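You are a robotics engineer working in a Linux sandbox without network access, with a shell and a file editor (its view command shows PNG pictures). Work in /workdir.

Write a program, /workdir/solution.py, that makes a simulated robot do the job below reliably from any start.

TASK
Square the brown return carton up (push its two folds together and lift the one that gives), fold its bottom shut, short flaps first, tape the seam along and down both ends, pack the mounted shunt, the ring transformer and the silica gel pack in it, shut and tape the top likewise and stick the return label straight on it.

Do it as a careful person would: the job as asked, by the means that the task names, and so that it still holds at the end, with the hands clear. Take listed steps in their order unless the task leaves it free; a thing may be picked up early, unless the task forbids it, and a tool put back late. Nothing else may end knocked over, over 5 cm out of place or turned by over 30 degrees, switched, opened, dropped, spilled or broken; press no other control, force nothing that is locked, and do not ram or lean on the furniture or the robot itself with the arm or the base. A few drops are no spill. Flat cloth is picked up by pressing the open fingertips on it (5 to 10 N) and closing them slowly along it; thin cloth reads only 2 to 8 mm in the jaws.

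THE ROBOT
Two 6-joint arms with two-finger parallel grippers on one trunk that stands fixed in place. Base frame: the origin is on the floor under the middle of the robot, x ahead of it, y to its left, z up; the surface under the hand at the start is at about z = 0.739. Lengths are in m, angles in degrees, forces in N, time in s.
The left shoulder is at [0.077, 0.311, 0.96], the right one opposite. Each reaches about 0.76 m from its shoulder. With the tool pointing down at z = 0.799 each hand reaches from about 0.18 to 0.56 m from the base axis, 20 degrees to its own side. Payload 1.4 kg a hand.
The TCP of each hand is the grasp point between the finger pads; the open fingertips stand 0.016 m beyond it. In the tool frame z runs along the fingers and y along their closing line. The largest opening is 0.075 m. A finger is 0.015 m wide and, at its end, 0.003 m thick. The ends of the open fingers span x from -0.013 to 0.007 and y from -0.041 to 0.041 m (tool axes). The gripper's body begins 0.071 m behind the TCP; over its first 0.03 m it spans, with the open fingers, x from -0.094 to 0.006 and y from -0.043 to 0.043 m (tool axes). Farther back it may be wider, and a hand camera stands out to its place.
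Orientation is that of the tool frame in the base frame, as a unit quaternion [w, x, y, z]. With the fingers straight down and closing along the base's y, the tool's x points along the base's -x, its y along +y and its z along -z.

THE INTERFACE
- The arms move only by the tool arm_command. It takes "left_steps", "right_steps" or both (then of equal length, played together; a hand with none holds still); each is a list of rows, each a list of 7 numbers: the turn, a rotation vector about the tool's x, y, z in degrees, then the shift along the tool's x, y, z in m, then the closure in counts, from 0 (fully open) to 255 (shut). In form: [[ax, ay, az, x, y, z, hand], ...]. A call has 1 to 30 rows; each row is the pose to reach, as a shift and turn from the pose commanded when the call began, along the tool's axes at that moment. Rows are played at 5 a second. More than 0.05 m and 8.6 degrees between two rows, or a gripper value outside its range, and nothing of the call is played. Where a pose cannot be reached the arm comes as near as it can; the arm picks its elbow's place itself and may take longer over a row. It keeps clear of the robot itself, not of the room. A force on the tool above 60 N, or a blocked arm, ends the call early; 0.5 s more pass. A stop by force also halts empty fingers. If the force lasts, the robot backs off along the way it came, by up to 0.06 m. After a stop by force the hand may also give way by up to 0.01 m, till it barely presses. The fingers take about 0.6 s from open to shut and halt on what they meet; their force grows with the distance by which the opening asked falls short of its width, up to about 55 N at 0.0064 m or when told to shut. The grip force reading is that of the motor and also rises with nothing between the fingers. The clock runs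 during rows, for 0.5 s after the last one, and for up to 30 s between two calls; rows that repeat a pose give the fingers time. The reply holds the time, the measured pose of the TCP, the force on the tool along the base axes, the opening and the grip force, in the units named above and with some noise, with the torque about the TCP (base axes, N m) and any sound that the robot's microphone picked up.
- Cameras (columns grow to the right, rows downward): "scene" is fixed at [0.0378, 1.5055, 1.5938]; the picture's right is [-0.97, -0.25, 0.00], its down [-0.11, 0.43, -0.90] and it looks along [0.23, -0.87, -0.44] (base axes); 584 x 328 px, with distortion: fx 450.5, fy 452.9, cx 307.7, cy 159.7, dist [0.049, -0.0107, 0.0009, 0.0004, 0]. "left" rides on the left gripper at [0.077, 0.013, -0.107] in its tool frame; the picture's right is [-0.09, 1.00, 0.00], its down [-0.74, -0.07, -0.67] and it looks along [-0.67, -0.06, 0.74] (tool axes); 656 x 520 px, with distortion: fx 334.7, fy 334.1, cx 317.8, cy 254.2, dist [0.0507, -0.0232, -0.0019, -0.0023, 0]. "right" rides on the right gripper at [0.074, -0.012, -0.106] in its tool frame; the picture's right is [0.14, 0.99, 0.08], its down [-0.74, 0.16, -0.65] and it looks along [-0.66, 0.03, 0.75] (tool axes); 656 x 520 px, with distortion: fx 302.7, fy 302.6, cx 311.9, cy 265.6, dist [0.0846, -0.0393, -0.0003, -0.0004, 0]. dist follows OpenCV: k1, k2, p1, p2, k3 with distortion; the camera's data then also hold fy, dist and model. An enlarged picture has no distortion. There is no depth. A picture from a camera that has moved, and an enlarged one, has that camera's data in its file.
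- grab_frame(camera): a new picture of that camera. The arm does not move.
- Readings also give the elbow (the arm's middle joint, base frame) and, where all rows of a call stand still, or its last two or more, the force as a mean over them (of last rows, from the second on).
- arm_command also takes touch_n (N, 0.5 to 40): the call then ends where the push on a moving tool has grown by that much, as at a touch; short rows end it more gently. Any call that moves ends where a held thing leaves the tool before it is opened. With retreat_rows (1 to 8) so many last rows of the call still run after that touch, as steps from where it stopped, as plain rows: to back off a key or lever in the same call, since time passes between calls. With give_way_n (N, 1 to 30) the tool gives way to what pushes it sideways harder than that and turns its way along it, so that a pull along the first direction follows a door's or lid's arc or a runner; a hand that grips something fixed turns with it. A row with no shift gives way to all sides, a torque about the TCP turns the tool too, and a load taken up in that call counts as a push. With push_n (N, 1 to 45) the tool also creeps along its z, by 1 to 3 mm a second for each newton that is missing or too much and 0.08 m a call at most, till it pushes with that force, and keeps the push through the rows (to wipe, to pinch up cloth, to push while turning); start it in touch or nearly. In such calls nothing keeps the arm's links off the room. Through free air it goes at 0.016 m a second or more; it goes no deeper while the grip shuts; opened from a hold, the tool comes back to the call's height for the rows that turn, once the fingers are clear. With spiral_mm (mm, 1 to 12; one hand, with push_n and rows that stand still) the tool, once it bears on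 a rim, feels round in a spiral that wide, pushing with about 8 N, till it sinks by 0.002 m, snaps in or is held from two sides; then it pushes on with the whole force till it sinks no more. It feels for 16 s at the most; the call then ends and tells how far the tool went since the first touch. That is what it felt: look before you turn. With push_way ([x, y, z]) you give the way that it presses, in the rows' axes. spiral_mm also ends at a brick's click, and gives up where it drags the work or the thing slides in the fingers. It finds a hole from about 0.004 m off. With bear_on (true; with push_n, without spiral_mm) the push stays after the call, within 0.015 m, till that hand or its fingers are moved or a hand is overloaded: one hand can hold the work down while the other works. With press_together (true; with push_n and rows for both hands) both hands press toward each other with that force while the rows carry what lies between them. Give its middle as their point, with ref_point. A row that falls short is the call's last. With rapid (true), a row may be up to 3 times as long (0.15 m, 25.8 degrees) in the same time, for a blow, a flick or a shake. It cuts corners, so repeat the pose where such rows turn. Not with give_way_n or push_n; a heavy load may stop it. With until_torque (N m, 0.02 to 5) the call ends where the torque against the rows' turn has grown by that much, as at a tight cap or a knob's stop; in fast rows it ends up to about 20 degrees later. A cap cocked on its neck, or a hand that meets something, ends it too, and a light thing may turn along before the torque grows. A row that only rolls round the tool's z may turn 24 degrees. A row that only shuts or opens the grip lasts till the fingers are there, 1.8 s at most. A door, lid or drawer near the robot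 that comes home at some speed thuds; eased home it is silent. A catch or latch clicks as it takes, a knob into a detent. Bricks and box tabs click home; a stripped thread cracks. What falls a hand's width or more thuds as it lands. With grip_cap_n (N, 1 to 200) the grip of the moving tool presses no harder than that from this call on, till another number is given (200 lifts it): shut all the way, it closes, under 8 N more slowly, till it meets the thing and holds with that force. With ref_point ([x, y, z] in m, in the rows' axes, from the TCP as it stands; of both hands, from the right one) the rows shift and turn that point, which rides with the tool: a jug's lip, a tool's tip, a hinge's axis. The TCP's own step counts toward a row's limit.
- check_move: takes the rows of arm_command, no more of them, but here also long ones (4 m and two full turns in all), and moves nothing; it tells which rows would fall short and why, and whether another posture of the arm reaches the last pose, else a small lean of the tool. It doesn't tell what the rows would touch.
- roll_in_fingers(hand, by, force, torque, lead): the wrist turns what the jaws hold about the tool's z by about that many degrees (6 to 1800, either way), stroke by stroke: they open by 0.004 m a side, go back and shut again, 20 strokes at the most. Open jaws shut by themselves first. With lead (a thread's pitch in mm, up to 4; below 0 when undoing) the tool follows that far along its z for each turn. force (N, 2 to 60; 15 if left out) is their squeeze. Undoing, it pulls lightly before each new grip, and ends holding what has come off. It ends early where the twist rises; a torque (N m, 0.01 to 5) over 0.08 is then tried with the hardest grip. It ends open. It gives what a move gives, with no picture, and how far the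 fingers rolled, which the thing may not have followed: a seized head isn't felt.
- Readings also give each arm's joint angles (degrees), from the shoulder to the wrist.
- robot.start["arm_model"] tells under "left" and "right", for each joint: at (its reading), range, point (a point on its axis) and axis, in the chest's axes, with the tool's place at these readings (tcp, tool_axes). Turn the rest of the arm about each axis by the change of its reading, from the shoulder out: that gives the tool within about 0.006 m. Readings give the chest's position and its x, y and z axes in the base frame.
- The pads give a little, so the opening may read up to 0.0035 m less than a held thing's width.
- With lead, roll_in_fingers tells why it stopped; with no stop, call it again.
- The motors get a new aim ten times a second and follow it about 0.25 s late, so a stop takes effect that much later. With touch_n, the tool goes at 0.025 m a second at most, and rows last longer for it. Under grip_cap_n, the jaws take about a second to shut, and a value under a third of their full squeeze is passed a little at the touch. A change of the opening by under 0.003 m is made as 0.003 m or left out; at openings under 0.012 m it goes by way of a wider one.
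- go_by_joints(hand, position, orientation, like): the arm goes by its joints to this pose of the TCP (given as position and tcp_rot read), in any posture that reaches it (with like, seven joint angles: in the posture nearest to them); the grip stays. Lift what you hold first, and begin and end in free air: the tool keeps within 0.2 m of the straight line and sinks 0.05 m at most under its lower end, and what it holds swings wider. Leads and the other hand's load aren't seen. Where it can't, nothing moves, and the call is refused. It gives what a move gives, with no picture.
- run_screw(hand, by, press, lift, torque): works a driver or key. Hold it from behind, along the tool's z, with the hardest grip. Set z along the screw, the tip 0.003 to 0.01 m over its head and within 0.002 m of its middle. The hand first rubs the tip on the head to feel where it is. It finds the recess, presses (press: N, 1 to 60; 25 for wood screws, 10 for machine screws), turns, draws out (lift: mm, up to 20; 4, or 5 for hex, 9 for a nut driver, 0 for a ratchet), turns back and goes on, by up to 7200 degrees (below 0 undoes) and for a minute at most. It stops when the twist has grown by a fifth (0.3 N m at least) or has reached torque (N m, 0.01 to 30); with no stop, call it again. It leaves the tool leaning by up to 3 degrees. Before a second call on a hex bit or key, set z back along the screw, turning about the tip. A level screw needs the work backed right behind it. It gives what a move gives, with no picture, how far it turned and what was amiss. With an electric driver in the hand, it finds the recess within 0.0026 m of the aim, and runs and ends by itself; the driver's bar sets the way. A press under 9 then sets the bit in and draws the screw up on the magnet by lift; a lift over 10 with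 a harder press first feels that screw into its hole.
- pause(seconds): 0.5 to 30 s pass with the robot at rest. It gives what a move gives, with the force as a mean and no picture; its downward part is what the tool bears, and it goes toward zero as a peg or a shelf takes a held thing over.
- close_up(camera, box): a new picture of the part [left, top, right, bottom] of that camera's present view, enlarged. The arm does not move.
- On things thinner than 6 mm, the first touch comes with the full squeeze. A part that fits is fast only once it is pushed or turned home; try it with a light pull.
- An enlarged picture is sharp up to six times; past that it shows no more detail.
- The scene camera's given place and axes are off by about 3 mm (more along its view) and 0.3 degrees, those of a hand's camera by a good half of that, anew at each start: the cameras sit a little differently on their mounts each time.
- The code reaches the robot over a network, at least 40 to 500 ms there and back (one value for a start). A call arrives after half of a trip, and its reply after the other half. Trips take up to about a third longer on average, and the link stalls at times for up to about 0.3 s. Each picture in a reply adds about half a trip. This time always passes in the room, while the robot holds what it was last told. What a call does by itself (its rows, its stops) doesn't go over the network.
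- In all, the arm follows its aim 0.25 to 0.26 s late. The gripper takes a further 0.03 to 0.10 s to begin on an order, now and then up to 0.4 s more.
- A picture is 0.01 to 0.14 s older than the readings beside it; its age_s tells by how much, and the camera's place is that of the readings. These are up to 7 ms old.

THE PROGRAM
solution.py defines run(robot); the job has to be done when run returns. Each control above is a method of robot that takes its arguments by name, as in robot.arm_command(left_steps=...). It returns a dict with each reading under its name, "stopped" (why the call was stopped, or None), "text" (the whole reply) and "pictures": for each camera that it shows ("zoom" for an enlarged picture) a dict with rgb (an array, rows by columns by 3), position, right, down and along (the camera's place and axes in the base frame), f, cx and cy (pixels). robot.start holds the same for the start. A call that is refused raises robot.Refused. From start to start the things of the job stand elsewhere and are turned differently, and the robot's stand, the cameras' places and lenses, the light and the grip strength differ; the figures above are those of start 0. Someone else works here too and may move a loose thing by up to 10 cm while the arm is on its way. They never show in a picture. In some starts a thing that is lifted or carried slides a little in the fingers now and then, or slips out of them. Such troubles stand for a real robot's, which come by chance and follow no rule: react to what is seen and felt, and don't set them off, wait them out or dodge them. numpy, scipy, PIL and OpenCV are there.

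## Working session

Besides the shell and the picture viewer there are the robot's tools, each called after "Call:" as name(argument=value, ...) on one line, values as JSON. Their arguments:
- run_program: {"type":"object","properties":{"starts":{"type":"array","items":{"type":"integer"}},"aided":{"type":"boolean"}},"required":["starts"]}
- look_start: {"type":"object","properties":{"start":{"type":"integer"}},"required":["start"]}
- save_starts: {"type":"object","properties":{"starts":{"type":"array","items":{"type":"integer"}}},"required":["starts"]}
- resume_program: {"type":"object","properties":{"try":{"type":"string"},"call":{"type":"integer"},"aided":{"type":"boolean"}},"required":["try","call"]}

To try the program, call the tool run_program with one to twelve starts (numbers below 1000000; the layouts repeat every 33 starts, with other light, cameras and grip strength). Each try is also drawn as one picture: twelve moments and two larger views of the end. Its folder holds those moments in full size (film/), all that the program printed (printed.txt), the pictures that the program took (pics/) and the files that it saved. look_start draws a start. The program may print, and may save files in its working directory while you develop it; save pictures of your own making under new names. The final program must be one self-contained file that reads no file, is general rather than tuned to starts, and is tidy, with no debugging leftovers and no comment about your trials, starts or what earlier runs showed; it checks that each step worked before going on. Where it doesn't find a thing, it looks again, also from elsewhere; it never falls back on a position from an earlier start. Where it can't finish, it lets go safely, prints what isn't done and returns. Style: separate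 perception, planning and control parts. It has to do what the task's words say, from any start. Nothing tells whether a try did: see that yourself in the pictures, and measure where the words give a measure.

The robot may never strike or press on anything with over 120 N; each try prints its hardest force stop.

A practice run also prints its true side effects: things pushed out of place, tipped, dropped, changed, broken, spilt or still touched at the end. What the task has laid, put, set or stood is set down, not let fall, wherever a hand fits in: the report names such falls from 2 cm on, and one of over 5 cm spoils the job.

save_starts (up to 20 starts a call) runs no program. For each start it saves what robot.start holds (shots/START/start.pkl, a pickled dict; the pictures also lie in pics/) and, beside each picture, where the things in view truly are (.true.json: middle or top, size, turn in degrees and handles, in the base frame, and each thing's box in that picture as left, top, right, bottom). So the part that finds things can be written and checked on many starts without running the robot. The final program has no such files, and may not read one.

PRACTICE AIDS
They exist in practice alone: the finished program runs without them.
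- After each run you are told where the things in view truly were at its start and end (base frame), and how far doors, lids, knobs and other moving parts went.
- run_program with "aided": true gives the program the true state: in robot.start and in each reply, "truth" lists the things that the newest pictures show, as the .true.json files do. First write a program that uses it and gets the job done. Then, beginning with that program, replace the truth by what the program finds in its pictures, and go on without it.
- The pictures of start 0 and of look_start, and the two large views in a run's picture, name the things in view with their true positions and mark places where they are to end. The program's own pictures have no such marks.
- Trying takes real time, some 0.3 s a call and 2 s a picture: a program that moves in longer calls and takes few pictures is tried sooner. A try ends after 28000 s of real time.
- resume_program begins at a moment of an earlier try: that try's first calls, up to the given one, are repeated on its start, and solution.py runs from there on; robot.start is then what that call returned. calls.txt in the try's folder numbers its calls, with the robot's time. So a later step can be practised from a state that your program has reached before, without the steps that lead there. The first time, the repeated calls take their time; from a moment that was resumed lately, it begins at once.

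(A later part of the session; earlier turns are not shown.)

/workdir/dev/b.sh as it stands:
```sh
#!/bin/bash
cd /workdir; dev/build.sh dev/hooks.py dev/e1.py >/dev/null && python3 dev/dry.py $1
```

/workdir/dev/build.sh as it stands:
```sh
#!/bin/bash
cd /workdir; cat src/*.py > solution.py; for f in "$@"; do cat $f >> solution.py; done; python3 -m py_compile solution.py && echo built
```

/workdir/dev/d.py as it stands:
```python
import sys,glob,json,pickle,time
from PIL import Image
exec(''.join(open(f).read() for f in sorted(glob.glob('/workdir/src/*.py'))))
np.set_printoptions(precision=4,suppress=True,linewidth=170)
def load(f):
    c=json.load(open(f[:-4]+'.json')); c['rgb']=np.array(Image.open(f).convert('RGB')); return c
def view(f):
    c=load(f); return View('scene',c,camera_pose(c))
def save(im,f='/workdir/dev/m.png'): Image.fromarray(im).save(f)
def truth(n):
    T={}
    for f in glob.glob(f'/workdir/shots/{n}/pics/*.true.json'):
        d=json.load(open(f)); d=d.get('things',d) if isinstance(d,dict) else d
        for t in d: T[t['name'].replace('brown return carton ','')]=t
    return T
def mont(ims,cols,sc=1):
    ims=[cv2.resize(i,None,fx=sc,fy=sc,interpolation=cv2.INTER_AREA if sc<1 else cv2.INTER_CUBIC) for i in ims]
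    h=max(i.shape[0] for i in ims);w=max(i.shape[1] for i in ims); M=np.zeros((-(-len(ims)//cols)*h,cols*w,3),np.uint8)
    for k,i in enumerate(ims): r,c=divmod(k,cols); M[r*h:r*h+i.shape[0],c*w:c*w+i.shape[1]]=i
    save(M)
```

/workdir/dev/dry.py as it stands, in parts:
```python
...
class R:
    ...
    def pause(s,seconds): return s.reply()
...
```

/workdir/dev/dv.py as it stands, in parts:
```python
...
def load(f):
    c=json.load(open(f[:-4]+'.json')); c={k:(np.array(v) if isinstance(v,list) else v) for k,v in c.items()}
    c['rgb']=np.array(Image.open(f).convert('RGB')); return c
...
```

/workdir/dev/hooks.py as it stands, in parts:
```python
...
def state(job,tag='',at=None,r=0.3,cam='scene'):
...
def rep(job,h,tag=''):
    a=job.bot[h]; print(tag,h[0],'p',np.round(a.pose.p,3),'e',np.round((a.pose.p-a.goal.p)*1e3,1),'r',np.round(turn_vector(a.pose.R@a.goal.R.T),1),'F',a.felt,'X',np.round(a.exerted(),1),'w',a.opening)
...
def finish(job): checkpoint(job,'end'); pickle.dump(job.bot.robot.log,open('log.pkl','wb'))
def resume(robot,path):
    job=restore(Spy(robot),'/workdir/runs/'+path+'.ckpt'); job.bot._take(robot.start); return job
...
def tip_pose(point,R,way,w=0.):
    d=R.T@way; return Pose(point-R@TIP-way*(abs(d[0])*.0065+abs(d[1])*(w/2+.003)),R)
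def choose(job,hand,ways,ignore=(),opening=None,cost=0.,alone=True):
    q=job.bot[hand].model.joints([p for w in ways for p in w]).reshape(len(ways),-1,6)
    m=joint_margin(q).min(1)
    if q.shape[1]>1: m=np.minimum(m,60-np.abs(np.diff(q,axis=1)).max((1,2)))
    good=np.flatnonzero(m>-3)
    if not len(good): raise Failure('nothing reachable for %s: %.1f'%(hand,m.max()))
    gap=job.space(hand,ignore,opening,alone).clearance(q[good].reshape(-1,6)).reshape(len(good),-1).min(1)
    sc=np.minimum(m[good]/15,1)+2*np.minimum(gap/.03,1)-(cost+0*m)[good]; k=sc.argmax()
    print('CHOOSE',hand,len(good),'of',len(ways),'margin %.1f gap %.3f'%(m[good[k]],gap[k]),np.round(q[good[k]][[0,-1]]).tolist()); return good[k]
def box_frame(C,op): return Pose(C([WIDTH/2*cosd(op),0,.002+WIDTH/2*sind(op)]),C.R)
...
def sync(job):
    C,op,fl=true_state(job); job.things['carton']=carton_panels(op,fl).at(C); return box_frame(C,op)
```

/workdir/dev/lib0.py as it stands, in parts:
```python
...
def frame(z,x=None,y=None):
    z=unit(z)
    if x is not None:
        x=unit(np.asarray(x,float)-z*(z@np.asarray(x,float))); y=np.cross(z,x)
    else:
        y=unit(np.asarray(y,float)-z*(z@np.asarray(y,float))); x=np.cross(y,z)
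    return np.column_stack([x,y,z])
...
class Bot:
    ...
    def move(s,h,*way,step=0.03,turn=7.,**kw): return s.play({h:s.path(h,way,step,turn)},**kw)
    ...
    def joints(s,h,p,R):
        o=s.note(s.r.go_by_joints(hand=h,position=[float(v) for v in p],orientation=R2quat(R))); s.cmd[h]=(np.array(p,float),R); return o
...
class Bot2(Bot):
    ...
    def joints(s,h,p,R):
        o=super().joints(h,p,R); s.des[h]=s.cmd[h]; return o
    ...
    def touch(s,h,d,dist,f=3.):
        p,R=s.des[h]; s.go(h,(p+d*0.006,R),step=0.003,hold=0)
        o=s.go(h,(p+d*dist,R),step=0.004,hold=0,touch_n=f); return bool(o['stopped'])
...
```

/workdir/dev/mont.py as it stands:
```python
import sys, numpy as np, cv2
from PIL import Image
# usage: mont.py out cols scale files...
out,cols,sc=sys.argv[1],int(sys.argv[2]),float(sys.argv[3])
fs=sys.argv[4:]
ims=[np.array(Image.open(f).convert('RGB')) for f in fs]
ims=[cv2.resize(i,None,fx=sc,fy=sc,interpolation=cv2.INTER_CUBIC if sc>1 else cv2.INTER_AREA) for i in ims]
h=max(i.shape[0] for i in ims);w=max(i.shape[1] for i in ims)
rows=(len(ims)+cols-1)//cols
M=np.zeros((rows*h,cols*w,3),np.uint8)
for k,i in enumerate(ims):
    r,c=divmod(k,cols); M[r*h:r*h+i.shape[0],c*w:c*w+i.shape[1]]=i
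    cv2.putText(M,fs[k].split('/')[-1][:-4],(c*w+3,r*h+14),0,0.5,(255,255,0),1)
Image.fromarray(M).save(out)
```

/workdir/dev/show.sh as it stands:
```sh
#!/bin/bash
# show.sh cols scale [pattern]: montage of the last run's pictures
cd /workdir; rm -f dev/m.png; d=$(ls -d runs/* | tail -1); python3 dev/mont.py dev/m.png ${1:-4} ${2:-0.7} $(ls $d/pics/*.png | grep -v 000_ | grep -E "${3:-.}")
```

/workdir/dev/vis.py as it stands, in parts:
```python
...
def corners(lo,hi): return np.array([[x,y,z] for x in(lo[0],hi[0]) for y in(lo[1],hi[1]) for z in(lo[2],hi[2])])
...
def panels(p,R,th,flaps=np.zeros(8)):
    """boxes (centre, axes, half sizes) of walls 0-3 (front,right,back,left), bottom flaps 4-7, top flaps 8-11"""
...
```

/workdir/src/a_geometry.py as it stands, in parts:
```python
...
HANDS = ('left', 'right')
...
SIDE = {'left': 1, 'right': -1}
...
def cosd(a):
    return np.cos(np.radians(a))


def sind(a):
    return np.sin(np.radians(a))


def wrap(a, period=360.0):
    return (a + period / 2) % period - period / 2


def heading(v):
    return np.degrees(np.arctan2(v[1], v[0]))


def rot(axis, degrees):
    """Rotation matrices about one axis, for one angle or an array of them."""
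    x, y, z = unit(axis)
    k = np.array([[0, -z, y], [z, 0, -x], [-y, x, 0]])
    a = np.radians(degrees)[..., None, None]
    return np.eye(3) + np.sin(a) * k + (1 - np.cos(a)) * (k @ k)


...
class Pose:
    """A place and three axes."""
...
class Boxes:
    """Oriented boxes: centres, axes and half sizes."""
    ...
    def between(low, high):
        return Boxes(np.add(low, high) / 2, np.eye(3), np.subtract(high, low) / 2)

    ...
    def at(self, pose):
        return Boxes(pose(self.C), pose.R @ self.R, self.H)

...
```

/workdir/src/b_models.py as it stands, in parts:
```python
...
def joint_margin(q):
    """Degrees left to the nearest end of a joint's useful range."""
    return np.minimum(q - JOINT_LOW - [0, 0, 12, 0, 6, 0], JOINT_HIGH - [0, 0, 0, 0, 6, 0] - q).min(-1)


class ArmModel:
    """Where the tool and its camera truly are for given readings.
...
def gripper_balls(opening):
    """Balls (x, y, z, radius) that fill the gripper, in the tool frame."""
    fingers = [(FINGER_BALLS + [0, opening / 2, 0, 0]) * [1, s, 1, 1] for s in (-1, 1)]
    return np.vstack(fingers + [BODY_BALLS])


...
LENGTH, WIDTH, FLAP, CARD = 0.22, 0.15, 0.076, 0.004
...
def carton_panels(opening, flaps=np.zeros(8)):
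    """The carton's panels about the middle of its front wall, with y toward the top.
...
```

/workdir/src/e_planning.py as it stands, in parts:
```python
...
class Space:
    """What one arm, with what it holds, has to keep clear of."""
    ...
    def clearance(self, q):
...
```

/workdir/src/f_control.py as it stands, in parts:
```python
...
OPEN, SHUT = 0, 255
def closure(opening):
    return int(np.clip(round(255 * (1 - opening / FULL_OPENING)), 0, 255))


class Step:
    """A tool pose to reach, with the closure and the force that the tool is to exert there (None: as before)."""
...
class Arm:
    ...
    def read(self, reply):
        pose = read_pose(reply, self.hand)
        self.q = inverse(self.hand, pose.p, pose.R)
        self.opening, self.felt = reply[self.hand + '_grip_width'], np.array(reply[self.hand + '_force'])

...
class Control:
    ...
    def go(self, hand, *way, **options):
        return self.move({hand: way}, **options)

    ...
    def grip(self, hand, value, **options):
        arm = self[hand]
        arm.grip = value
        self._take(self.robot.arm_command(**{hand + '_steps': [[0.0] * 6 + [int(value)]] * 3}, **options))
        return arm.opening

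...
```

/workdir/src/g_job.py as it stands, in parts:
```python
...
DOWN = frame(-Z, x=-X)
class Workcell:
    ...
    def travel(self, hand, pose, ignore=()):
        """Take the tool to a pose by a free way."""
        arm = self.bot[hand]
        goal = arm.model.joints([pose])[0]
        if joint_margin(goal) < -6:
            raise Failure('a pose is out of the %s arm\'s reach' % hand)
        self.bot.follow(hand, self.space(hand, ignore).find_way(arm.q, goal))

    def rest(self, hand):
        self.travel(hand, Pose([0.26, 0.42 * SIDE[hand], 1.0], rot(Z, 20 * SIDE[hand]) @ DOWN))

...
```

Call:
resume_program(try="runs/019_start9", call=38, aided=true)

```text
start 9: the program ran to its end; ended at 221 s after 71 calls; force stops 0; side effects: none; picture: runs/028_start9/film.png
truly, at the start (base frame, m): brown return carton middle [0.489, 0.125, 0.747], turned -80.0 degrees; mounted shunt middle [0.491, 0.417, 0.76], turned -88.0 degrees; brown return carton inside top [0.441, 0.117, 0.824], turned -80.0 degrees; ring transformer middle [0.707, 0.185, 0.764], turned -98.0 degrees; silica gel pack middle [0.705, 0.329, 0.761], turned 49.0 degrees; return label middle [0.583, -0.429, 0.821], turned -127.0 degrees; brown return carton back bottom flap middle [0.423, -0.038, 0.757], turned to 0.0 degrees (shut 90.0, open 0.0); brown return carton left bottom flap middle [0.395, 0.145, 0.754], turned to 0.0 degrees (shut 90.0, open 0.0); brown return carton front bottom flap middle [0.397, 0.109, 0.747], turned to 0.0 degrees (shut 90.0, open 0.0); brown return carton back wall middle [0.515, -0.022, 0.757], turned to 178.0 degrees (shut 90.0, open 0.0); brown return carton left wall middle [0.483, 0.16, 0.754], turned to 2.0 degrees (shut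 90.0, open 0.0); brown return carton left top flap middle [0.572, 0.175, 0.754], turned to 0.0 degrees (shut 90.0, open 0.0); brown return carton back top flap middle [0.608, -0.006, 0.757], turned to 0.0 degrees (shut 90.0, open 0.0); brown return carton front top flap middle [0.582, 0.142, 0.747], turned to 0.0 degrees (shut 90.0, open 0.0); red tape gun middle [0.594, -0.266, 0.775], turned -14.0 degrees
truly, at the end (base frame, m): brown return carton middle [0.523, 0.114, 0.747], turned -88.0 degrees; mounted shunt middle [0.491, 0.417, 0.76], turned -88.0 degrees; brown return carton inside top [0.473, 0.113, 0.824], turned -88.0 degrees; ring transformer middle [0.707, 0.185, 0.764], turned -98.0 degrees; silica gel pack middle [0.705, 0.329, 0.761], turned 49.0 degrees; brown return carton left wall middle [0.522, 0.15, 0.754], turned to 2.0 degrees (shut 90.0, open 0.0); brown return carton left bottom flap middle [0.432, 0.146, 0.754], turned to 0.0 degrees (shut 90.0, open 0.0); brown return carton left top flap middle [0.612, 0.153, 0.754], turned to 0.0 degrees (shut 90.0, open 0.0); brown return carton front bottom flap middle [0.429, 0.111, 0.747], turned to 0.0 degrees (shut 90.0, open 0.0); brown return carton front top flap middle [0.617, 0.118, 0.747], turned to 0.0 degrees (shut 90.0, open 0.0); brown return carton back wall middle [0.529, -0.035, 0.757], turned to 178.0 degrees (shut 90.0, open 0.0); brown return carton back bottom flap middle [0.435, -0.039, 0.757], turned to 0.0 degrees (shut 90.0, open 0.0); brown return carton back top flap middle [0.623, -0.032, 0.757], turned to 0.0 degrees (shut 90.0, open 0.0); brown return carton right wall middle [0.53, -0.071, 0.75], turned to 2.0 degrees (shut 90.0, open 0.0); brown return carton right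 bottom flap middle [0.44, -0.074, 0.75], turned to -0.0 degrees (shut 90.0, open 0.0); brown return carton right top flap middle [0.62, -0.067, 0.75], turned to -0.0 degrees (shut 90.0, open 0.0)
truly, parts that move: brown return carton back bottom flap turns from 90 (shut) to 0 (open) degrees: 0 at the start, 0 to 0 on the way, 0 at the end; brown return carton left bottom flap turns from 90 (shut) to 0 (open) degrees: 0 at the start, 0 to 0 on the way, 0 at the end; brown return carton front bottom flap turns from 90 (shut) to 0 (open) degrees: 0 at the start, 0 to 0 on the way, 0 at the end; brown return carton back wall turns from 90 (shut) to 0 (open) degrees: 178 at the start, 178 to 178 on the way, 178 at the end; brown return carton left wall turns from 90 (shut) to 0 (open) degrees: 2 at the start, 2 to 2 on the way, 2 at the end; brown return carton left top flap turns from 90 (shut) to 0 (open) degrees: 0 at the start, 0 to 0 on the way, 0 at the end; brown return carton back top flap turns from 90 (shut) to 0 (open) degrees: 0 at the start, 0 to 0 on the way, 0 at the end; brown return carton front top flap turns from 90 (shut) to 0 (open) degrees: 0 at the start, 0 to 0 on the way, 0 at the end
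CHOOSE left 14 of 24 margin 53.9 gap 0.128 [[24.0, 35.0, 117.0, -7.0, 107.0, 19.0], [24.0, 30.0, 116.0, -1.0, 107.0, 19.0]]
 l p [0.48  0.15  0.772] e [-25.9  -2.9  -2.7] r [ 0.1  6.3 -2.7] F [-13.4   2.6  20.6] X [  8.7   0.  -18.5] w 0.0493
0.05 -38 0 moved [ 0.005   0.0019 -0.0009] [0. 0. 0.]
CHOOSE left 16 of 24 margin 50.1 gap 0.111 [[20.0, 47.0, 87.0, 33.0, 97.0, 20.0], [20.0, 43.0, 85.0, 38.0, 97.0, 20.0]]
 l p [0.48  0.142 0.775] e [25.1  1.9 -0.6] r [ 0.  -5.2  0.7] F [ 6.8 -1.   5.1] X [-3.9 -0.9 -3.6] w 0.0496
0.05 -15 0 moved [-0.004  -0.0028  0.0007] [0. 0. 0.]
CHOOSE left 17 of 24 margin 23.2 gap 0.066 [[18.0, 62.0, 59.0, 60.0, 92.0, 18.0], [18.0, 59.0, 57.0, 65.0, 92.0, 18.0]]
 l p [0.51  0.144 0.773] e [-12.5  -4.   -1.5] r [ 0.3  3.1 -2.7] F [-11.2   2.5   6.9] X [  1.4   1.  -11. ] w 0.0496
0.05 0 0 moved [ 0.0171  0.0022 -0.0003] [0.014 0.    0.   ]
CHOOSE left 11 of 24 margin 23.0 gap 0.063 [[10.0, 61.0, 65.0, 60.0, 78.0, 69.0], [10.0, 58.0, 63.0, 65.0, 78.0, 69.0]]
 l p [0.487 0.147 0.775] e [ 21.    6.1 -15.1] r [ 2.8 -4.9 -0.9] F [7.6 0.1 3. ] X [-2.2 -0.8 -3. ] w 0.0493
0.05 15 0 moved [-0.014  -0.0041 -0.0007] [-0.011 -0.002  0.   ]
CHOOSE left 8 of 24 margin 29.7 gap 0.073 [[4.0, 60.0, 73.0, 54.0, 63.0, 77.0], [4.0, 57.0, 72.0, 58.0, 63.0, 77.0]]
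 l p [0.523 0.149 0.772] e [-7.5 -2.5 -3.2] r [ 1.6  1.4 -3.5] F [-11.1   0.2   9.3] X [ 3.2  1.1 -6.1] w 0.0496
0.05 30 0 moved [ 0.0103  0.0013 -0.0019] [0.006 0.    0.   ]
CHOOSE left 8 of 24 margin 37.8 gap 0.064 [[8.0, 58.0, 73.0, 46.0, 63.0, 9.0], [8.0, 54.0, 72.0, 50.0, 63.0, 9.0]]
 l p [0.492 0.153 0.772] e [ 25.2   5.5 -13.8] r [ 3.3 -6.7 -1.5] F [7.1 0.8 2.9] X [-3.3  0.5 -1.5] w 0.0
0 0 30 moved [-0.0105 -0.0046  0.0004] [-0.008 -0.004  0.   ]
CHOOSE left 15 of 24 margin 54.4 gap 0.121 [[22.0, 40.0, 102.0, 16.0, 101.0, 20.0], [22.0, 36.0, 100.0, 21.0, 101.0, 20.0]]
 l p [0.506 0.147 0.773] e [-14.   -0.5 -15.2] r [ 2.4  2.6 -2.8] F [-6.5  1.8  5.8] X [ 0.   0.6 -7.6] w 0.0
0 -25 0 moved [ 0.0196  0.0032 -0.0032] [0.018 0.    0.   ]
CHECKPOINT end call 109 t 220.9
```

```bash
cd /workdir
cat >> dev/hooks.py <<'EOF'
BOX=Pose([0,0,-.077])
def lying(job,xy,yaw,roll,panels):
    B=Pose([*xy,0],rot(Z,float(yaw))@rot(X,-float(roll))); return B+Z*(job.table-panels.at(B).corners()[...,2].min())
def roll_up(job,h,B0,xy,yaw,roll0,roll1,fl,end=0):
    b=job.bot; panels=carton_panels(90,fl).at(BOX); y0=heading(B0.R[:,0]); ss=np.linspace(0,1,10)
    way=[lying(job,B0.p[:2]+s*(xy-B0.p[:2]),y0+min(1,1.5*s)*wrap(yaw-y0),roll0+s*(roll1-roll0),panels)+Z*.003*(0<s<1) for s in ss]
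    e=1-2*end; opts=list(itertools.product((-1,1),range(20,65,5),(-.02,0,.02))); up=np.sign(B0.R[2,2])
    def G(s,el,z): return Pose([s*.112,-e*.113,z*up],frame(e*Y*cosd(el)-Z*up*sind(el),x=Z*up))
    ways=[[way[0]*G(*o)*Pose(-.055*Z)]+[B*G(*o) for B in way]+[way[-1]*G(*o)+Z*.05] for o in opts]
    k=choose(job,h,ways,('carton',),.03); print(opts[k]); w=ways[k]
    b.grip(h,closure(.035)); job.travel(h,w[0]); b.go(h,w[1],pace=.008); print(b.grip(h,SHUT,grip_cap_n=20)); state(job,'pinched')
    for i,j in((2,5),(5,8),(8,11)): b.go(h,*w[i:j],pace=.012); state(job,'roll')
    b.grip(h,closure(.035)); b.go(h,w[-1]); state(job,'released')
EOF
cat > dev/e1.py <<'EOF'
def run(robot):
    job=resume(robot,'025_start9/sq'); b=job.bot
    job.rest('right'); state(job); B0=sync(job)
    roll_up(job,'left',B0,np.array([.46,.04]),-50,0,90,np.zeros(8)); sync(job)
    finish(job)
EOF
dev/b.sh
```

```text
  File "solution.py", line 1063, in run
    roll_up(job,'left',B0,np.array([.46,.04]),-50,0,90,np.zeros(8)); sync(job)
  File "solution.py", line 1056, in roll_up
    k=choose(job,h,ways,('carton',),.03); print(opts[k]); w=ways[k]
  File "solution.py", line 1021, in choose
    if not len(good): raise Failure('nothing reachable for %s: %.1f'%(hand,m.max()))
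sol.Failure: nothing reachable for left: -32.2
```

```bash
cd /workdir; cat > dev/t.py <<'EOF'
exec(open('dev/d.py').read())
T=.74; BOX=Pose([0,0,-.077]); panels=carton_panels(90).at(BOX)
def lying(xy,yaw,roll):
    B=Pose([*xy,0],rot(Z,float(yaw))@rot(X,-float(roll))); return B+Z*(T-panels.at(B).corners()[...,2].min())
M={h:ArmModel(h,Pose(0*Z)) for h in HANDS}
for xy in ((.40,.0),(.46,0.),(.42,.12),(.48,.12)):
  for yaw in (0,-30,-45,-60,-80,-100,-120,-135):
    way=[lying(xy,yaw,r) for r in range(0,91,15)]; out=[]
    for h in HANDS:
      sp=Space(M[h],gripper_balls(.03),Boxes.between([-1,-2,0],[2,2,T]),None)
      for s in (-1,1):
        best=(-99,)
        for el,up in itertools.product(range(5,65,5),(1,-1)):
            G=Pose([s*.112,-.113,.02],frame(Y*cosd(el)-Z*sind(el),x=Z*up))
            q=M[h].joints([way[0]*G*Pose(-.045*Z)]+[B*G for B in way]); m=joint_margin(q).min()
            if sp.clearance(q).min()>.01: best=max(best,(round(m),el,up))
        out.append((h[0],s,best))
    print(xy,yaw,out)
EOF
python3 dev/t.py
```

```text
(0.4, 0.0) 0 [('l', -1, (-40, 60, -1)), ('l', 1, (-99, 60, -1)), ('r', -1, (-19, 10, -1)), ('r', 1, (-55, 10, 1))]
(0.4, 0.0) -30 [('l', -1, (-99,)), ('l', 1, (-74, 60, -1)), ('r', -1, (-99,)), ('r', 1, (-45, 10, 1))]
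(0.4, 0.0) -45 [('l', -1, (-99,)), ('l', 1, (-69, 40, -1)), ('r', -1, (-99,)), ('r', 1, (-60, 30, 1))]
(0.4, 0.0) -60 [('l', -1, (-99,)), ('l', 1, (-71, 10, -1)), ('r', -1, (-99,)), ('r', 1, (-63, 40, 1))]
(0.4, 0.0) -80 [('l', -1, (-99,)), ('l', 1, (-99,)), ('r', -1, (-99,)), ('r', 1, (-99,))]
(0.4, 0.0) -100 [('l', -1, (-99,)), ('l', 1, (-99,)), ('r', -1, (-99,)), ('r', 1, (-99,))]
(0.4, 0.0) -120 [('l', -1, (-63, 40, 1)), ('l', 1, (-99,)), ('r', -1, (-71, 10, -1)), ('r', 1, (-99,))]
(0.4, 0.0) -135 [('l', -1, (-60, 30, 1)), ('l', 1, (-99,)), ('r', -1, (-69, 40, -1)), ('r', 1, (-99,))]
(0.46, 0.0) 0 [('l', -1, (-52, 60, -1)), ('l', 1, (-99,)), ('r', -1, (-19, 10, 1)), ('r', 1, (-77, 10, 1))]
(0.46, 0.0) -30 [('l', -1, (-8, 60, -1)), ('l', 1, (-90, 60, -1)), ('r', -1, (-66, 35, 1)), ('r', 1, (-62, 10, 1))]
(0.46, 0.0) -45 [('l', -1, (-31, 55, -1)), ('l', 1, (-91, 35, 1)), ('r', -1, (-99,)), ('r', 1, (-53, 10, 1))]
(0.46, 0.0) -60 [('l', -1, (-99,)), ('l', 1, (-94, 10, -1)), ('r', -1, (-99,)), ('r', 1, (-73, 30, 1))]
(0.46, 0.0) -80 [('l', -1, (-56, 50, 1)), ('l', 1, (-99,)), ('r', -1, (-99,)), ('r', 1, (-63, 15, -1))]
(0.46, 0.0) -100 [('l', -1, (-63, 15, -1)), ('l', 1, (-99,)), ('r', -1, (-99,)), ('r', 1, (-56, 50, 1))]
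(0.46, 0.0) -120 [('l', -1, (-73, 30, 1)), ('l', 1, (-99,)), ('r', -1, (-94, 10, -1)), ('r', 1, (-99,))]
(0.46, 0.0) -135 [('l', -1, (-53, 10, 1)), ('l', 1, (-99,)), ('r', -1, (-91, 35, 1)), ('r', 1, (-31, 55, -1))]
(0.42, 0.12) 0 [('l', -1, (-27, 60, 1)), ('l', 1, (-65, 60, -1)), ('r', -1, (-41, 15, 1)), ('r', 1, (-96, 10, 1))]
(0.42, 0.12) -30 [('l', -1, (-9, 55, -1)), ('l', 1, (-47, 45, -1)), ('r', -1, (-99,)), ('r', 1, (-76, 10, 1))]
(0.42, 0.12) -45 [('l', -1, (-99,)), ('l', 1, (-47, 25, 1)), ('r', -1, (-99,)), ('r', 1, (-83, 20, 1))]
(0.42, 0.12) -60 [('l', -1, (-99,)), ('l', 1, (-52, 10, -1)), ('r', -1, (-99,)), ('r', 1, (-93, 35, 1))]
(0.42, 0.12) -80 [('l', -1, (-99,)), ('l', 1, (-74, 50, 1)), ('r', -1, (-99,)), ('r', 1, (-90, 50, 1))]
(0.42, 0.12) -100 [('l', -1, (-62, 50, 1)), ('l', 1, (-99,)), ('r', -1, (-99,)), ('r', 1, (-99,))]
(0.42, 0.12) -120 [('l', -1, (-45, 15, -1)), ('l', 1, (-99,)), ('r', -1, (-99,)), ('r', 1, (-99,))]
(0.42, 0.12) -135 [('l', -1, (-32, 15, 1)), ('l', 1, (-99,)), ('r', -1, (-99,)), ('r', 1, (-99,))]
(0.48, 0.12) 0 [('l', -1, (-26, 60, -1)), ('l', 1, (-88, 60, -1)), ('r', -1, (-47, 10, 1)), ('r', 1, (-99,))]
(0.48, 0.12) -30 [('l', -1, (-7, 35, 1)), ('l', 1, (-72, 40, 1)), ('r', -1, (-99,)), ('r', 1, (-98, 10, 1))]
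(0.48, 0.12) -45 [('l', -1, (-22, 20, -1)), ('l', 1, (-69, 20, 1)), ('r', -1, (-99,)), ('r', 1, (-86, 10, 1))]
(0.48, 0.12) -60 [('l', -1, (-53, 55, -1)), ('l', 1, (-58, 10, 1)), ('r', -1, (-99,)), ('r', 1, (-99,))]
(0.48, 0.12) -80 [('l', -1, (-55, 45, 1)), ('l', 1, (-82, 35, 1)), ('r', -1, (-99,)), ('r', 1, (-95, 35, 1))]
(0.48, 0.12) -100 [('l', -1, (-63, 40, 1)), ('l', 1, (-88, 45, 1)), ('r', -1, (-99,)), ('r', 1, (-82, 45, 1))]
(0.48, 0.12) -120 [('l', -1, (-56, 25, 1)), ('l', 1, (-74, 45, 1)), ('r', -1, (-99,)), ('r', 1, (-53, 45, 1))]
(0.48, 0.12) -135 [('l', -1, (-43, 10, 1)), ('l', 1, (-56, 20, -1)), ('r', -1, (-99,)), ('r', 1, (-31, 55, -1))]
```

```bash
cd /workdir
cat > dev/e1.py <<'EOF'
def run(robot):
    job=resume(robot,'025_start9/sq'); b=job.bot
    job.rest('left'); state(job); B=sync(job); ex,ey=B.R[:,0],B.R[:,1]
    ways=[[tip_pose(B([-.04,.01,z]),rot(Z,float(y))@DOWN@rot(Y,float(l)),-Z,.05) for z in (.079,.11)] for y in range(0,360,15) for l in (-20,0,20)]
    P=ways[choose(job,'left',ways,('carton','table'),cost=np.array([w[0].R[1,2] for w in ways]))][0]; b.grip('left',closure(.05))
    job.travel('left',P+Z*.03); b.go('left',P,pace=.005); b['left'].bearing=True; b.go('left',Step(P,force=-8*Z)); state(job,'held')
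    b.grip('right',SHUT)
    def at(f,off=0):
        n=-sind(f)*ey+cosd(f)*Z; d=-cosd(f)*ey-sind(f)*Z; el=np.clip(85-f*.45,28,65)
        return tip_pose(B([.04,-.0556,.077])+d*.055+n*(.002+off),frame(ey*cosd(el)-Z*sind(el),x=ex),-n)
    job.travel('right',at(0,.02)); now=0
    for f,t in((45,0),(90,0),(90,10),(90,25),(120,0),(135,10)):
        b.go('right',*[at(a) for a in np.arange(now,f+1,5.)],pace=.008); state(job,f,r=.22)
        if t: b.pause(t)
        b.go('right',*[at(a) for a in np.arange(f,-1,-15.)],pace=.02); now=0; state(job,'  free',r=.22)
    finish(job)
EOF
dev/b.sh
```

```text
CHOOSE left 27 of 72 margin 16.4 gap 0.109 [[14.0, 39.0, 67.0, 64.0, 75.0, -60.0], [14.0, 40.0, 60.0, 72.0, 75.0, -60.0]]
DRY OK t=73
```

Call:
resume_program(try="runs/025_start9", call=88, aided=true)

```text
start 9: the program ran to its end; ended at 349 s after 37 calls; force stops 0; side effects: ret carton back is still touched; picture: runs/029_start9/film.png
truly, at the start (base frame, m): brown return carton middle [0.489, 0.125, 0.747], turned -80.0 degrees; mounted shunt middle [0.491, 0.417, 0.76], turned -88.0 degrees; brown return carton inside top [0.441, 0.117, 0.824], turned -80.0 degrees; ring transformer middle [0.707, 0.185, 0.764], turned -98.0 degrees; silica gel pack middle [0.705, 0.329, 0.761], turned 49.0 degrees; return label middle [0.583, -0.429, 0.821], turned -127.0 degrees; brown return carton back bottom flap middle [0.423, -0.038, 0.757], turned to 0.0 degrees (shut 90.0, open 0.0); brown return carton left bottom flap middle [0.395, 0.145, 0.754], turned to 0.0 degrees (shut 90.0, open 0.0); brown return carton front bottom flap middle [0.397, 0.109, 0.747], turned to 0.0 degrees (shut 90.0, open 0.0); brown return carton back wall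 middle [0.515, -0.022, 0.757], turned to 178.0 degrees (shut 90.0, open 0.0); brown return carton left wall middle [0.483, 0.16, 0.754], turned to 2.0 degrees (shut 90.0, open 0.0); brown return carton left top flap middle [0.572, 0.175, 0.754], turned to 0.0 degrees (shut 90.0, open 0.0); brown return carton back top flap middle [0.608, -0.006, 0.757], turned to 0.0 degrees (shut 90.0, open 0.0); brown return carton front top flap middle [0.582, 0.142, 0.747], turned to 0.0 degrees (shut 90.0, open 0.0); red tape gun middle [0.594, -0.266, 0.775], turned -14.0 degrees
truly, at the end (base frame, m): brown return carton middle [0.522, 0.174, 0.748], turned -56.0 degrees; mounted shunt middle [0.491, 0.417, 0.76], turned -88.0 degrees; brown return carton inside top [0.48, 0.146, 0.824], turned -56.0 degrees; ring transformer middle [0.711, 0.188, 0.764], turned -101.0 degrees; silica gel pack middle [0.705, 0.329, 0.761], turned 49.0 degrees; return label middle [0.583, -0.429, 0.821], turned -127.0 degrees; brown return carton back wall middle [0.527, 0.163, 0.901], turned to 94.7 degrees (shut 90.0, open 0.0); brown return carton back bottom flap middle [0.455, 0.115, 0.878], turned to 35.5 degrees (shut 90.0, open 0.0); brown return carton back top flap middle [0.605, 0.215, 0.903], turned to 0.0 degrees (shut 90.0, open 0.0); brown return carton left wall middle [0.463, 0.262, 0.825], turned to 85.3 degrees (shut 90.0, open 0.0); brown return carton left bottom flap middle [0.388, 0.212, 0.824], turned to 0.4 degrees (shut 90.0, open 0.0); brown return carton left top flap middle [0.538, 0.311, 0.826], turned to 0.0 degrees (shut 90.0, open 0.0); brown return carton right bottom flap middle [0.512, 0.025, 0.823], turned to -1.5 degrees (shut 90.0, open 0.0); brown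 return carton right wall middle [0.587, 0.075, 0.825], turned to 85.3 degrees (shut 90.0, open 0.0); brown return carton front bottom flap middle [0.444, 0.122, 0.747], turned to 0.7 degrees (shut 90.0, open 0.0); brown return carton right top flap middle [0.662, 0.125, 0.826], turned to -0.0 degrees (shut 90.0, open 0.0)
truly, parts that move: brown return carton back bottom flap turns from 90 (shut) to 0 (open) degrees: 0 at the start, 0 to 64.5 on the way, 35.5 at the end; brown return carton left bottom flap turns from 90 (shut) to 0 (open) degrees: 0 at the start, 0 to 0.4 on the way, 0.4 at the end; brown return carton front bottom flap turns from 90 (shut) to 0 (open) degrees: 0 at the start, 0 to 0.7 on the way, 0.7 at the end; brown return carton back wall turns from 90 (shut) to 0 (open) degrees: 178 at the start, 92.3 to 178 on the way, 94.7 at the end; brown return carton left wall turns from 90 (shut) to 0 (open) degrees: 2 at the start, 2 to 87.7 on the way, 85.3 at the end; brown return carton left top flap turns from 90 (shut) to 0 (open) degrees: 0 at the start, 0 to 0 on the way, 0 at the end; brown return carton back top flap turns from 90 (shut) to 0 (open) degrees: 0 at the start, 0 to 0 on the way, 0 at the end; brown return carton front top flap turns from 90 (shut) to 0 (open) degrees: 0 at the start, 0 to 0.1 on the way, 0.1 at the end
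STATE  [0.491, 0.144, 0.747] -77.0 0 Bb=0.0 Fb=-0.0 Lb=0.4 Rb=0.0 Bt=0.0 Ft=0.1 Rt=-0.0 Bw=92.5 Lw=87.5 Rw=87.5
CHOOSE left 27 of 72 margin 15.8 gap 0.120 [[14.0, 37.0, 69.0, 65.0, 75.0, -60.0], [14.0, 37.0, 61.0, 72.0, 75.0, -60.0]]
STATE held [0.491, 0.144, 0.747] -77.0 0 Bb=0.0 Lb=0.4 Rb=0.0 Bt=0.0 Ft=0.1 Lt=0.0 Rt=-0.0 Bw=92.5 Lw=87.5 Rw=87.5
STATE 45 [0.491, 0.144, 0.747] -77.0 0 Bb=27.8 Fb=0.0 Lb=0.4 Rb=0.0 Bt=0.0 Ft=0.1 Lt=0.0 Bw=92.5 Lw=87.5 Rw=87.5
STATE   free [0.491, 0.144, 0.747] -77.0 0 Bb=11.5 Fb=0.0 Lb=0.4 Rb=0.0 Bt=0.0 Ft=0.1 Lt=0.0 Bw=92.4 Lw=87.6 Rw=87.6
STATE 90 [0.499, 0.149, 0.747] -73.0 0 Bb=64.5 Fb=0.0 Lb=0.4 Rb=0.0 Bt=0.0 Ft=0.1 Lt=0.0 Bw=92.3 Lw=87.7 Rw=87.7
STATE   free [0.499, 0.149, 0.747] -73.0 0 Bb=33.0 Fb=0.0 Lb=0.4 Rb=0.0 Bt=0.0 Ft=0.1 Lt=0.0 Bw=92.3 Lw=87.7 Rw=87.7
STATE 90 [0.501, 0.151, 0.747] -72.0 0 Bb=63.2 Fb=0.2 Lb=0.4 Rb=-0.3 Bt=0.0 Ft=0.1 Lt=0.0 Bw=93.0 Lw=87.0 Rw=87.0
STATE   free [0.502, 0.151, 0.747] -71.0 0 Bb=35.5 Fb=0.2 Lb=0.4 Rb=-0.3 Bt=0.0 Ft=0.1 Lt=0.0 Bw=93.0 Lw=87.0 Rw=87.0
STATE 90 [0.504, 0.154, 0.747] -70.0 0 Bb=60.7 Fb=0.3 Lb=0.4 Rb=-1.9 Bt=0.0 Ft=0.1 Lt=0.0 Bw=94.1 Lw=85.9 Rw=85.9
STATE   free [0.504, 0.154, 0.747] -69.0 0 Bb=35.5 Fb=0.3 Lb=0.4 Rb=-1.5 Bt=0.0 Ft=0.1 Lt=0.0 Bw=94.1 Lw=85.9 Rw=85.9
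STATE 120 [0.512, 0.163, 0.747] -64.0 0 Bb=53.6 Fb=0.3 Lb=0.4 Rb=-1.7 Bt=0.0 Ft=0.1 Lt=0.0 Bw=94.5 Lw=85.5 Rw=85.5
STATE   free [0.512, 0.163, 0.748] -64.0 0 Bb=35.1 Fb=0.3 Lb=0.4 Rb=-1.5 Bt=0.0 Ft=0.1 Lt=0.0 Bw=94.6 Lw=85.4 Rw=85.4
STATE 135 [0.521, 0.172, 0.747] -58.0 0 Bb=48.2 Fb=0.3 Lb=0.4 Rb=-1.7 Bt=0.0 Lt=0.0 Rt=-0.0 Bw=95.0 Lw=85.0 Rw=85.0
STATE   free [0.522, 0.174, 0.748] -56.0 1 Bb=35.5 Fb=0.7 Lb=0.4 Rb=-1.5 Bt=0.0 Lt=0.0 Rt=-0.0 Bw=94.7 Lw=85.3 Rw=85.3
CHECKPOINT end call 125 t 349.3
```

```bash
cd /workdir
python3 - <<'EOF'
import pickle
L=pickle.load(open('runs/029_start9/log.pkl','rb'))
for n,k,kw,o in L:
    if k=='arm_command': print(n,o['left_position'],o['left_force'],o['right_position'],o['right_force'],o['right_moment'])
EOF
dev/show.sh 5 0.5
```

```text
89 [0.2514, 0.4222, 1.006] [-3.4, -2.2, -2.4] [0.4743, -0.032, 0.9305] [-2.0, 1.1, 0.8] [-0.12, -0.02, -0.08]
91 [0.2518, 0.4221, 1.006] [0.8, -0.3, -0.2] [0.4743, -0.0321, 0.9305] [-3.1, 0.8, 0.6] [-0.08, -0.03, -0.05]
92 [0.4897, 0.1847, 0.9538] [-6.3, 2.2, -1.7] [0.4743, -0.0321, 0.9305] [-2.0, 0.5, 0.6] [-0.09, -0.02, -0.04]
93 [0.4908, 0.1848, 0.9226] [4.6, -0.9, 1.6] [0.4743, -0.0321, 0.9305] [-2.3, 0.9, 0.9] [-0.08, -0.01, -0.06]
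94 [0.4885, 0.1861, 0.9188] [1.8, -0.7, 6.9] [0.4743, -0.0321, 0.9305] [-1.8, 0.6, 0.6] [-0.06, -0.03, -0.03]
96 [0.4885, 0.1861, 0.9187] [2.0, 0.0, 7.0] [0.4727, -0.0323, 0.9307] [-3.4, 0.3, 1.0] [-0.08, -0.01, -0.01]
97 [0.4886, 0.1861, 0.9187] [1.7, 0.6, 6.3] [0.3789, 0.0757, 0.9353] [-1.2, -2.0, 0.8] [0.08, 0.06, -0.02]
98 [0.4887, 0.1862, 0.9186] [2.1, -0.4, 6.5] [0.3874, 0.0765, 0.8869] [-6.8, -5.7, 5.3] [-0.06, 0.05, -0.11]
100 [0.4885, 0.1861, 0.9185] [-2.8, 0.1, 5.0] [0.38, 0.0757, 0.9096] [0.6, 0.0, -2.6] [0.03, -0.02, 0.06]
102 [0.4918, 0.1885, 0.9185] [-1.8, 0.8, 4.1] [0.4214, 0.082, 0.8566] [-3.6, -1.4, 5.5] [-0.04, 0.09, -0.04]
104 [0.4917, 0.1886, 0.9185] [-2.1, 0.0, 5.1] [0.3833, 0.0748, 0.9112] [0.4, -1.0, -2.8] [-0.01, -0.08, 0.01]
106 [0.493, 0.1878, 0.9189] [-0.2, 1.4, 4.1] [0.4182, 0.0848, 0.8489] [-2.1, -0.2, 3.7] [0.0, 0.13, 0.01]
109 [0.4932, 0.188, 0.9189] [-0.8, -0.6, 5.5] [0.3825, 0.0757, 0.9115] [1.2, 1.1, -2.2] [0.05, -0.01, 0.04]
111 [0.4949, 0.1869, 0.919] [-0.2, 1.3, 2.9] [0.418, 0.0854, 0.8475] [-1.9, -0.8, 2.4] [0.02, 0.16, 0.04]
114 [0.495, 0.1872, 0.9189] [-1.3, -0.3, 4.3] [0.3824, 0.075, 0.9107] [0.3, -0.9, -2.4] [0.03, -0.01, 0.06]
116 [0.4996, 0.1906, 0.9193] [-0.1, 2.0, 5.4] [0.4394, 0.0829, 0.8335] [-3.3, -1.9, 1.0] [-0.01, 0.07, 0.18]
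118 [0.4994, 0.1903, 0.9193] [-0.4, 0.0, 6.0] [0.3825, 0.0755, 0.9114] [0.1, 0.0, -1.8] [0.05, 0.0, 0.05]
120 [0.5027, 0.1925, 0.9199] [0.1, 1.3, 3.3] [0.45, 0.0843, 0.8355] [-6.2, -8.8, -0.6] [0.05, -0.12, 0.08]
123 [0.5008, 0.1916, 0.9198] [-0.4, 0.7, 5.4] [0.3828, 0.0757, 0.9114] [1.7, 0.1, -2.9] [0.03, -0.04, 0.06]
```

View /workdir/dev/m.png

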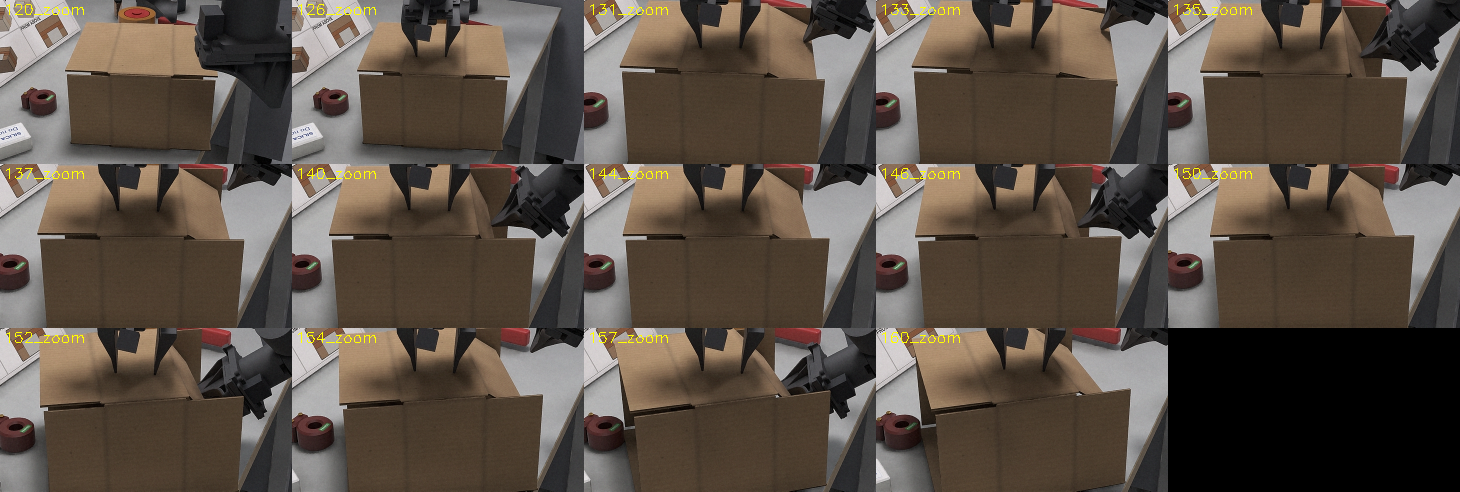

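```bash
cd /workdir; cat > dev/e1.py <<'EOF'
def run(robot):
    job=resume(robot,'025_start9/sq'); b=job.bot; w=.06
    job.rest('left')
    for leans in((25,25),(-20,-20),(-40,25),(25,-40)):
        state(job); B=sync(job); plans={}
        for h,l in zip(HANDS,leans):
            s=SIDE[h]; ways=[[B*tip_pose(-s*X*(LENGTH/2+CARD+o),rot(X,float(phi))@frame(s*X,x=Y)@rot(Y,float(l)),s*X,w) for o in (0,.025)] for phi in range(0,360,15)]
            k=choose(job,h,ways,('carton',),w); plans[h]=ways[k],s*B.R[:,0]; b.grip(h,closure(w)); job.travel(h,ways[k][1]); print('phi',k*15)
        b.move({h:[p[0]-n*.002] for h,(p,n) in plans.items()},pace=.005)
        b.move({h:[Step(p[0],force=n*8)] for h,(p,n) in plans.items()},pace=.005)
        b.move({h:[p[0]+Z*.03] for h,(p,n) in plans.items()},pace=.005); state(job,leans); rep(job,'left'); rep(job,'right')
        b.move({h:[p[0],Step(p[0],force=0*X),p[1]] for h,(p,n) in plans.items()},pace=.005)
    finish(job)
EOF
dev/b.sh | tail -3; sed -i "s/    print('CHOOSE',hand/    if os.getcwd()=='\/tmp\/dry': print('CHOOSE',hand/; s/\.tolist()); return good\[k\]/.tolist())\n    return good[k]/" dev/hooks.py; dev/b.sh | tail -1
```

```text
CHOOSE left 6 of 24 margin 5.9 gap -0.004 [[-13.0, 51.0, 87.0, 59.0, 24.0, -103.0], [-16.0, 54.0, 82.0, 68.0, 25.0, -112.0]]
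CHOOSE right 7 of 24 margin 16.0 gap 0.034 [[18.0, 64.0, 57.0, 52.0, 42.0, 102.0], [15.0, 64.0, 57.0, 55.0, 42.0, 98.0]]
DRY OK t=125
DRY OK t=125
```

Call:
resume_program(try="runs/025_start9", call=88, aided=true)

```text
start 9: the program ran to its end; ended at 358 s after 48 calls; force stops 0; side effects: none; picture: runs/030_start9/film.png
truly, at the start (base frame, m): brown return carton middle [0.489, 0.125, 0.747], turned -80.0 degrees; mounted shunt middle [0.491, 0.417, 0.76], turned -88.0 degrees; brown return carton inside top [0.441, 0.117, 0.824], turned -80.0 degrees; ring transformer middle [0.707, 0.185, 0.764], turned -98.0 degrees; silica gel pack middle [0.705, 0.329, 0.761], turned 49.0 degrees; return label middle [0.583, -0.429, 0.821], turned -127.0 degrees; brown return carton back bottom flap middle [0.423, -0.038, 0.757], turned to 0.0 degrees (shut 90.0, open 0.0); brown return carton left bottom flap middle [0.395, 0.145, 0.754], turned to 0.0 degrees (shut 90.0, open 0.0); brown return carton front bottom flap middle [0.397, 0.109, 0.747], turned to 0.0 degrees (shut 90.0, open 0.0); brown return carton back wall middle [0.515, -0.022, 0.757], turned to 178.0 degrees (shut 90.0, open 0.0); brown return carton left wall middle [0.483, 0.16, 0.754], turned to 2.0 degrees (shut 90.0, open 0.0); brown return carton left top flap middle [0.572, 0.175, 0.754], turned to 0.0 degrees (shut 90.0, open 0.0); brown return carton back top flap middle [0.608, -0.006, 0.757], turned to 0.0 degrees (shut 90.0, open 0.0); brown return carton front top flap middle [0.582, 0.142, 0.747], turned to 0.0 degrees (shut 90.0, open 0.0); red tape gun middle [0.594, -0.266, 0.775], turned -14.0 degrees
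truly, at the end (base frame, m): brown return carton middle [0.494, 0.136, 0.747], turned -76.0 degrees; mounted shunt middle [0.491, 0.417, 0.76], turned -88.0 degrees; brown return carton inside top [0.446, 0.124, 0.824], turned -76.0 degrees; ring transformer middle [0.707, 0.185, 0.764], turned -98.0 degrees; silica gel pack middle [0.705, 0.329, 0.761], turned 49.0 degrees; brown return carton right wall middle [0.522, 0.024, 0.824], turned to 87.5 degrees (shut 90.0, open 0.0); brown return carton left wall middle [0.467, 0.241, 0.824], turned to 87.5 degrees (shut 90.0, open 0.0); brown return carton right bottom flap middle [0.435, 0.002, 0.824], turned to 0.0 degrees (shut 90.0, open 0.0); brown return carton left top flap middle [0.554, 0.263, 0.824], turned to 0.0 degrees (shut 90.0, open 0.0); brown return carton left bottom flap middle [0.38, 0.219, 0.824], turned to 0.4 degrees (shut 90.0, open 0.0); brown return carton right top flap middle [0.609, 0.046, 0.824], turned to -0.0 degrees (shut 90.0, open 0.0); brown return carton back wall middle [0.495, 0.13, 0.901], turned to 92.5 degrees (shut 90.0, open 0.0); brown return carton back bottom flap middle [0.404, 0.107, 0.901], turned to 0.0 degrees (shut 90.0, open 0.0); brown return carton back top flap middle [0.586, 0.153, 0.901], turned to 0.0 degrees (shut 90.0, open 0.0); brown return carton front bottom flap middle [0.403, 0.113, 0.747], turned to 0.0 degrees (shut 90.0, open 0.0); brown return carton front top flap middle [0.585, 0.159, 0.748], turned to 0.3 degrees (shut 90.0, open 0.0)
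truly, parts that move: brown return carton back bottom flap turns from 90 (shut) to 0 (open) degrees: 0 at the start, 0 to 0 on the way, 0 at the end; brown return carton left bottom flap turns from 90 (shut) to 0 (open) degrees: 0 at the start, 0 to 0.4 on the way, 0.4 at the end; brown return carton front bottom flap turns from 90 (shut) to 0 (open) degrees: 0 at the start, 0 to 0 on the way, 0 at the end; brown return carton back wall turns from 90 (shut) to 0 (open) degrees: 178 at the start, 89.7 to 178 on the way, 92.5 at the end; brown return carton left wall turns from 90 (shut) to 0 (open) degrees: 2 at the start, 2 to 90.3 on the way, 87.5 at the end; brown return carton left top flap turns from 90 (shut) to 0 (open) degrees: 0 at the start, 0 to 0 on the way, 0 at the end; brown return carton back top flap turns from 90 (shut) to 0 (open) degrees: 0 at the start, 0 to 0 on the way, 0 at the end; brown return carton front top flap turns from 90 (shut) to 0 (open) degrees: 0 at the start, 0 to 0.3 on the way, 0.3 at the end
STATE  [0.491, 0.144, 0.747] -77.0 0 Bb=0.0 Fb=-0.0 Lb=0.4 Rb=0.0 Bt=0.0 Ft=0.1 Rt=-0.0 Bw=92.5 Lw=87.5 Rw=87.5
phi 255
phi 345
STATE (25, 25) [0.49, 0.14, 0.758] -77.0 6 Bb=0.0 Fb=0.0 Lb=0.4 Rb=0.0 Bt=0.0 Lt=0.0 Rt=-0.0 Bw=95.4 Lw=84.6 Rw=84.6
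 l p [0.463 0.26  0.861] e [-4.5 -1.5  2.5] r [-0.1  0.4 -0.2] F [-1.1  6.1 -2.5] X [ 1.8 -7.4  0.8] w 0.0602
 r p [0.509 0.006 0.846] e [-7.2  3.2 -8.7] r [-0.3  0.4  1.6] F [ 4.7 -4.6 -4.8] X [-0.9  7.2 -0.9] w 0.0595
STATE  [0.491, 0.14, 0.747] -77.0 0 Bb=0.0 Fb=0.0 Lb=0.4 Rb=0.0 Bt=0.0 Lt=0.0 Rt=-0.0 Bw=92.5 Lw=87.5 Rw=87.5
phi 120
phi 90
STATE (-20, -20) [0.491, 0.143, 0.747] -76.0 0 Bb=0.0 Fb=0.0 Lb=0.4 Rb=0.0 Bt=0.0 Lt=0.0 Rt=-0.0 Bw=93.8 Lw=86.2 Rw=86.2
 l p [0.457 0.255 0.863] e [-5.8 -1.5  4.1] r [ 0.1  0.1 -0.3] F [ 0.4  8.9 -2.8] X [ 4.2 -8.6  0.4] w 0.0602
 r p [0.512 0.002 0.842] e [ -9.8  -0.1 -18.8] r [-1.4  2.3  1.2] F [ 5.1 -6.5 -3.8] X [ 4.3 11.   0.7] w 0.0598
STATE  [0.485, 0.162, 0.747] -77.0 0 Bb=0.0 Fb=0.0 Lb=0.4 Rb=0.0 Bt=0.0 Lt=0.0 Rt=-0.0 Bw=110.6 Lw=69.4 Rw=69.4
phi 120
phi 345
STATE (-40, 25) [0.49, 0.136, 0.754] -76.0 4 Bb=0.0 Fb=0.0 Lb=0.4 Rb=0.0 Bt=0.0 Lt=0.0 Rt=-0.0 Bw=94.3 Lw=85.7 Rw=85.7
 l p [0.456 0.253 0.865] e [-3.  -1.3  6.3] r [-0.4  0.5 -0.1] F [-1.   6.  -3.2] X [ 3.2 -8.1 -0.1] w 0.0602
 r p [0.512 0.001 0.841] e [ -5.2   1.2 -10. ] r [-0.7  0.9  0.9] F [ 4.  -4.2 -4.7] X [-1.5  7.2 -0.1] w 0.0595
STATE  [0.494, 0.136, 0.747] -76.0 0 Bb=0.0 Fb=0.0 Lb=0.4 Rb=0.0 Bt=0.0 Lt=0.0 Rt=-0.0 Bw=92.5 Lw=87.5 Rw=87.5
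phi 255
phi 120
STATE (25, -40) [0.493, 0.137, 0.747] -76.0 0 Bb=0.0 Fb=0.0 Lb=0.4 Rb=0.0 Bt=0.0 Lt=0.0 Rt=-0.0 Bw=91.8 Lw=88.2 Rw=88.2
 l p [0.463 0.253 0.862] e [-3.8 -1.1  3.9] r [-0.1  0.5  0.2] F [-1.4  5.6 -2. ] X [ 1.7 -7.2  0.8] w 0.0602
 r p [ 0.514 -0.001  0.851] e [ -6.9   1.3 -12.7] r [-0.6  2.4  0.7] F [ 0.1 -5.2 -2.5] X [-0.7  7.4  0.9] w 0.0595
CHECKPOINT end call 136 t 358.3
```

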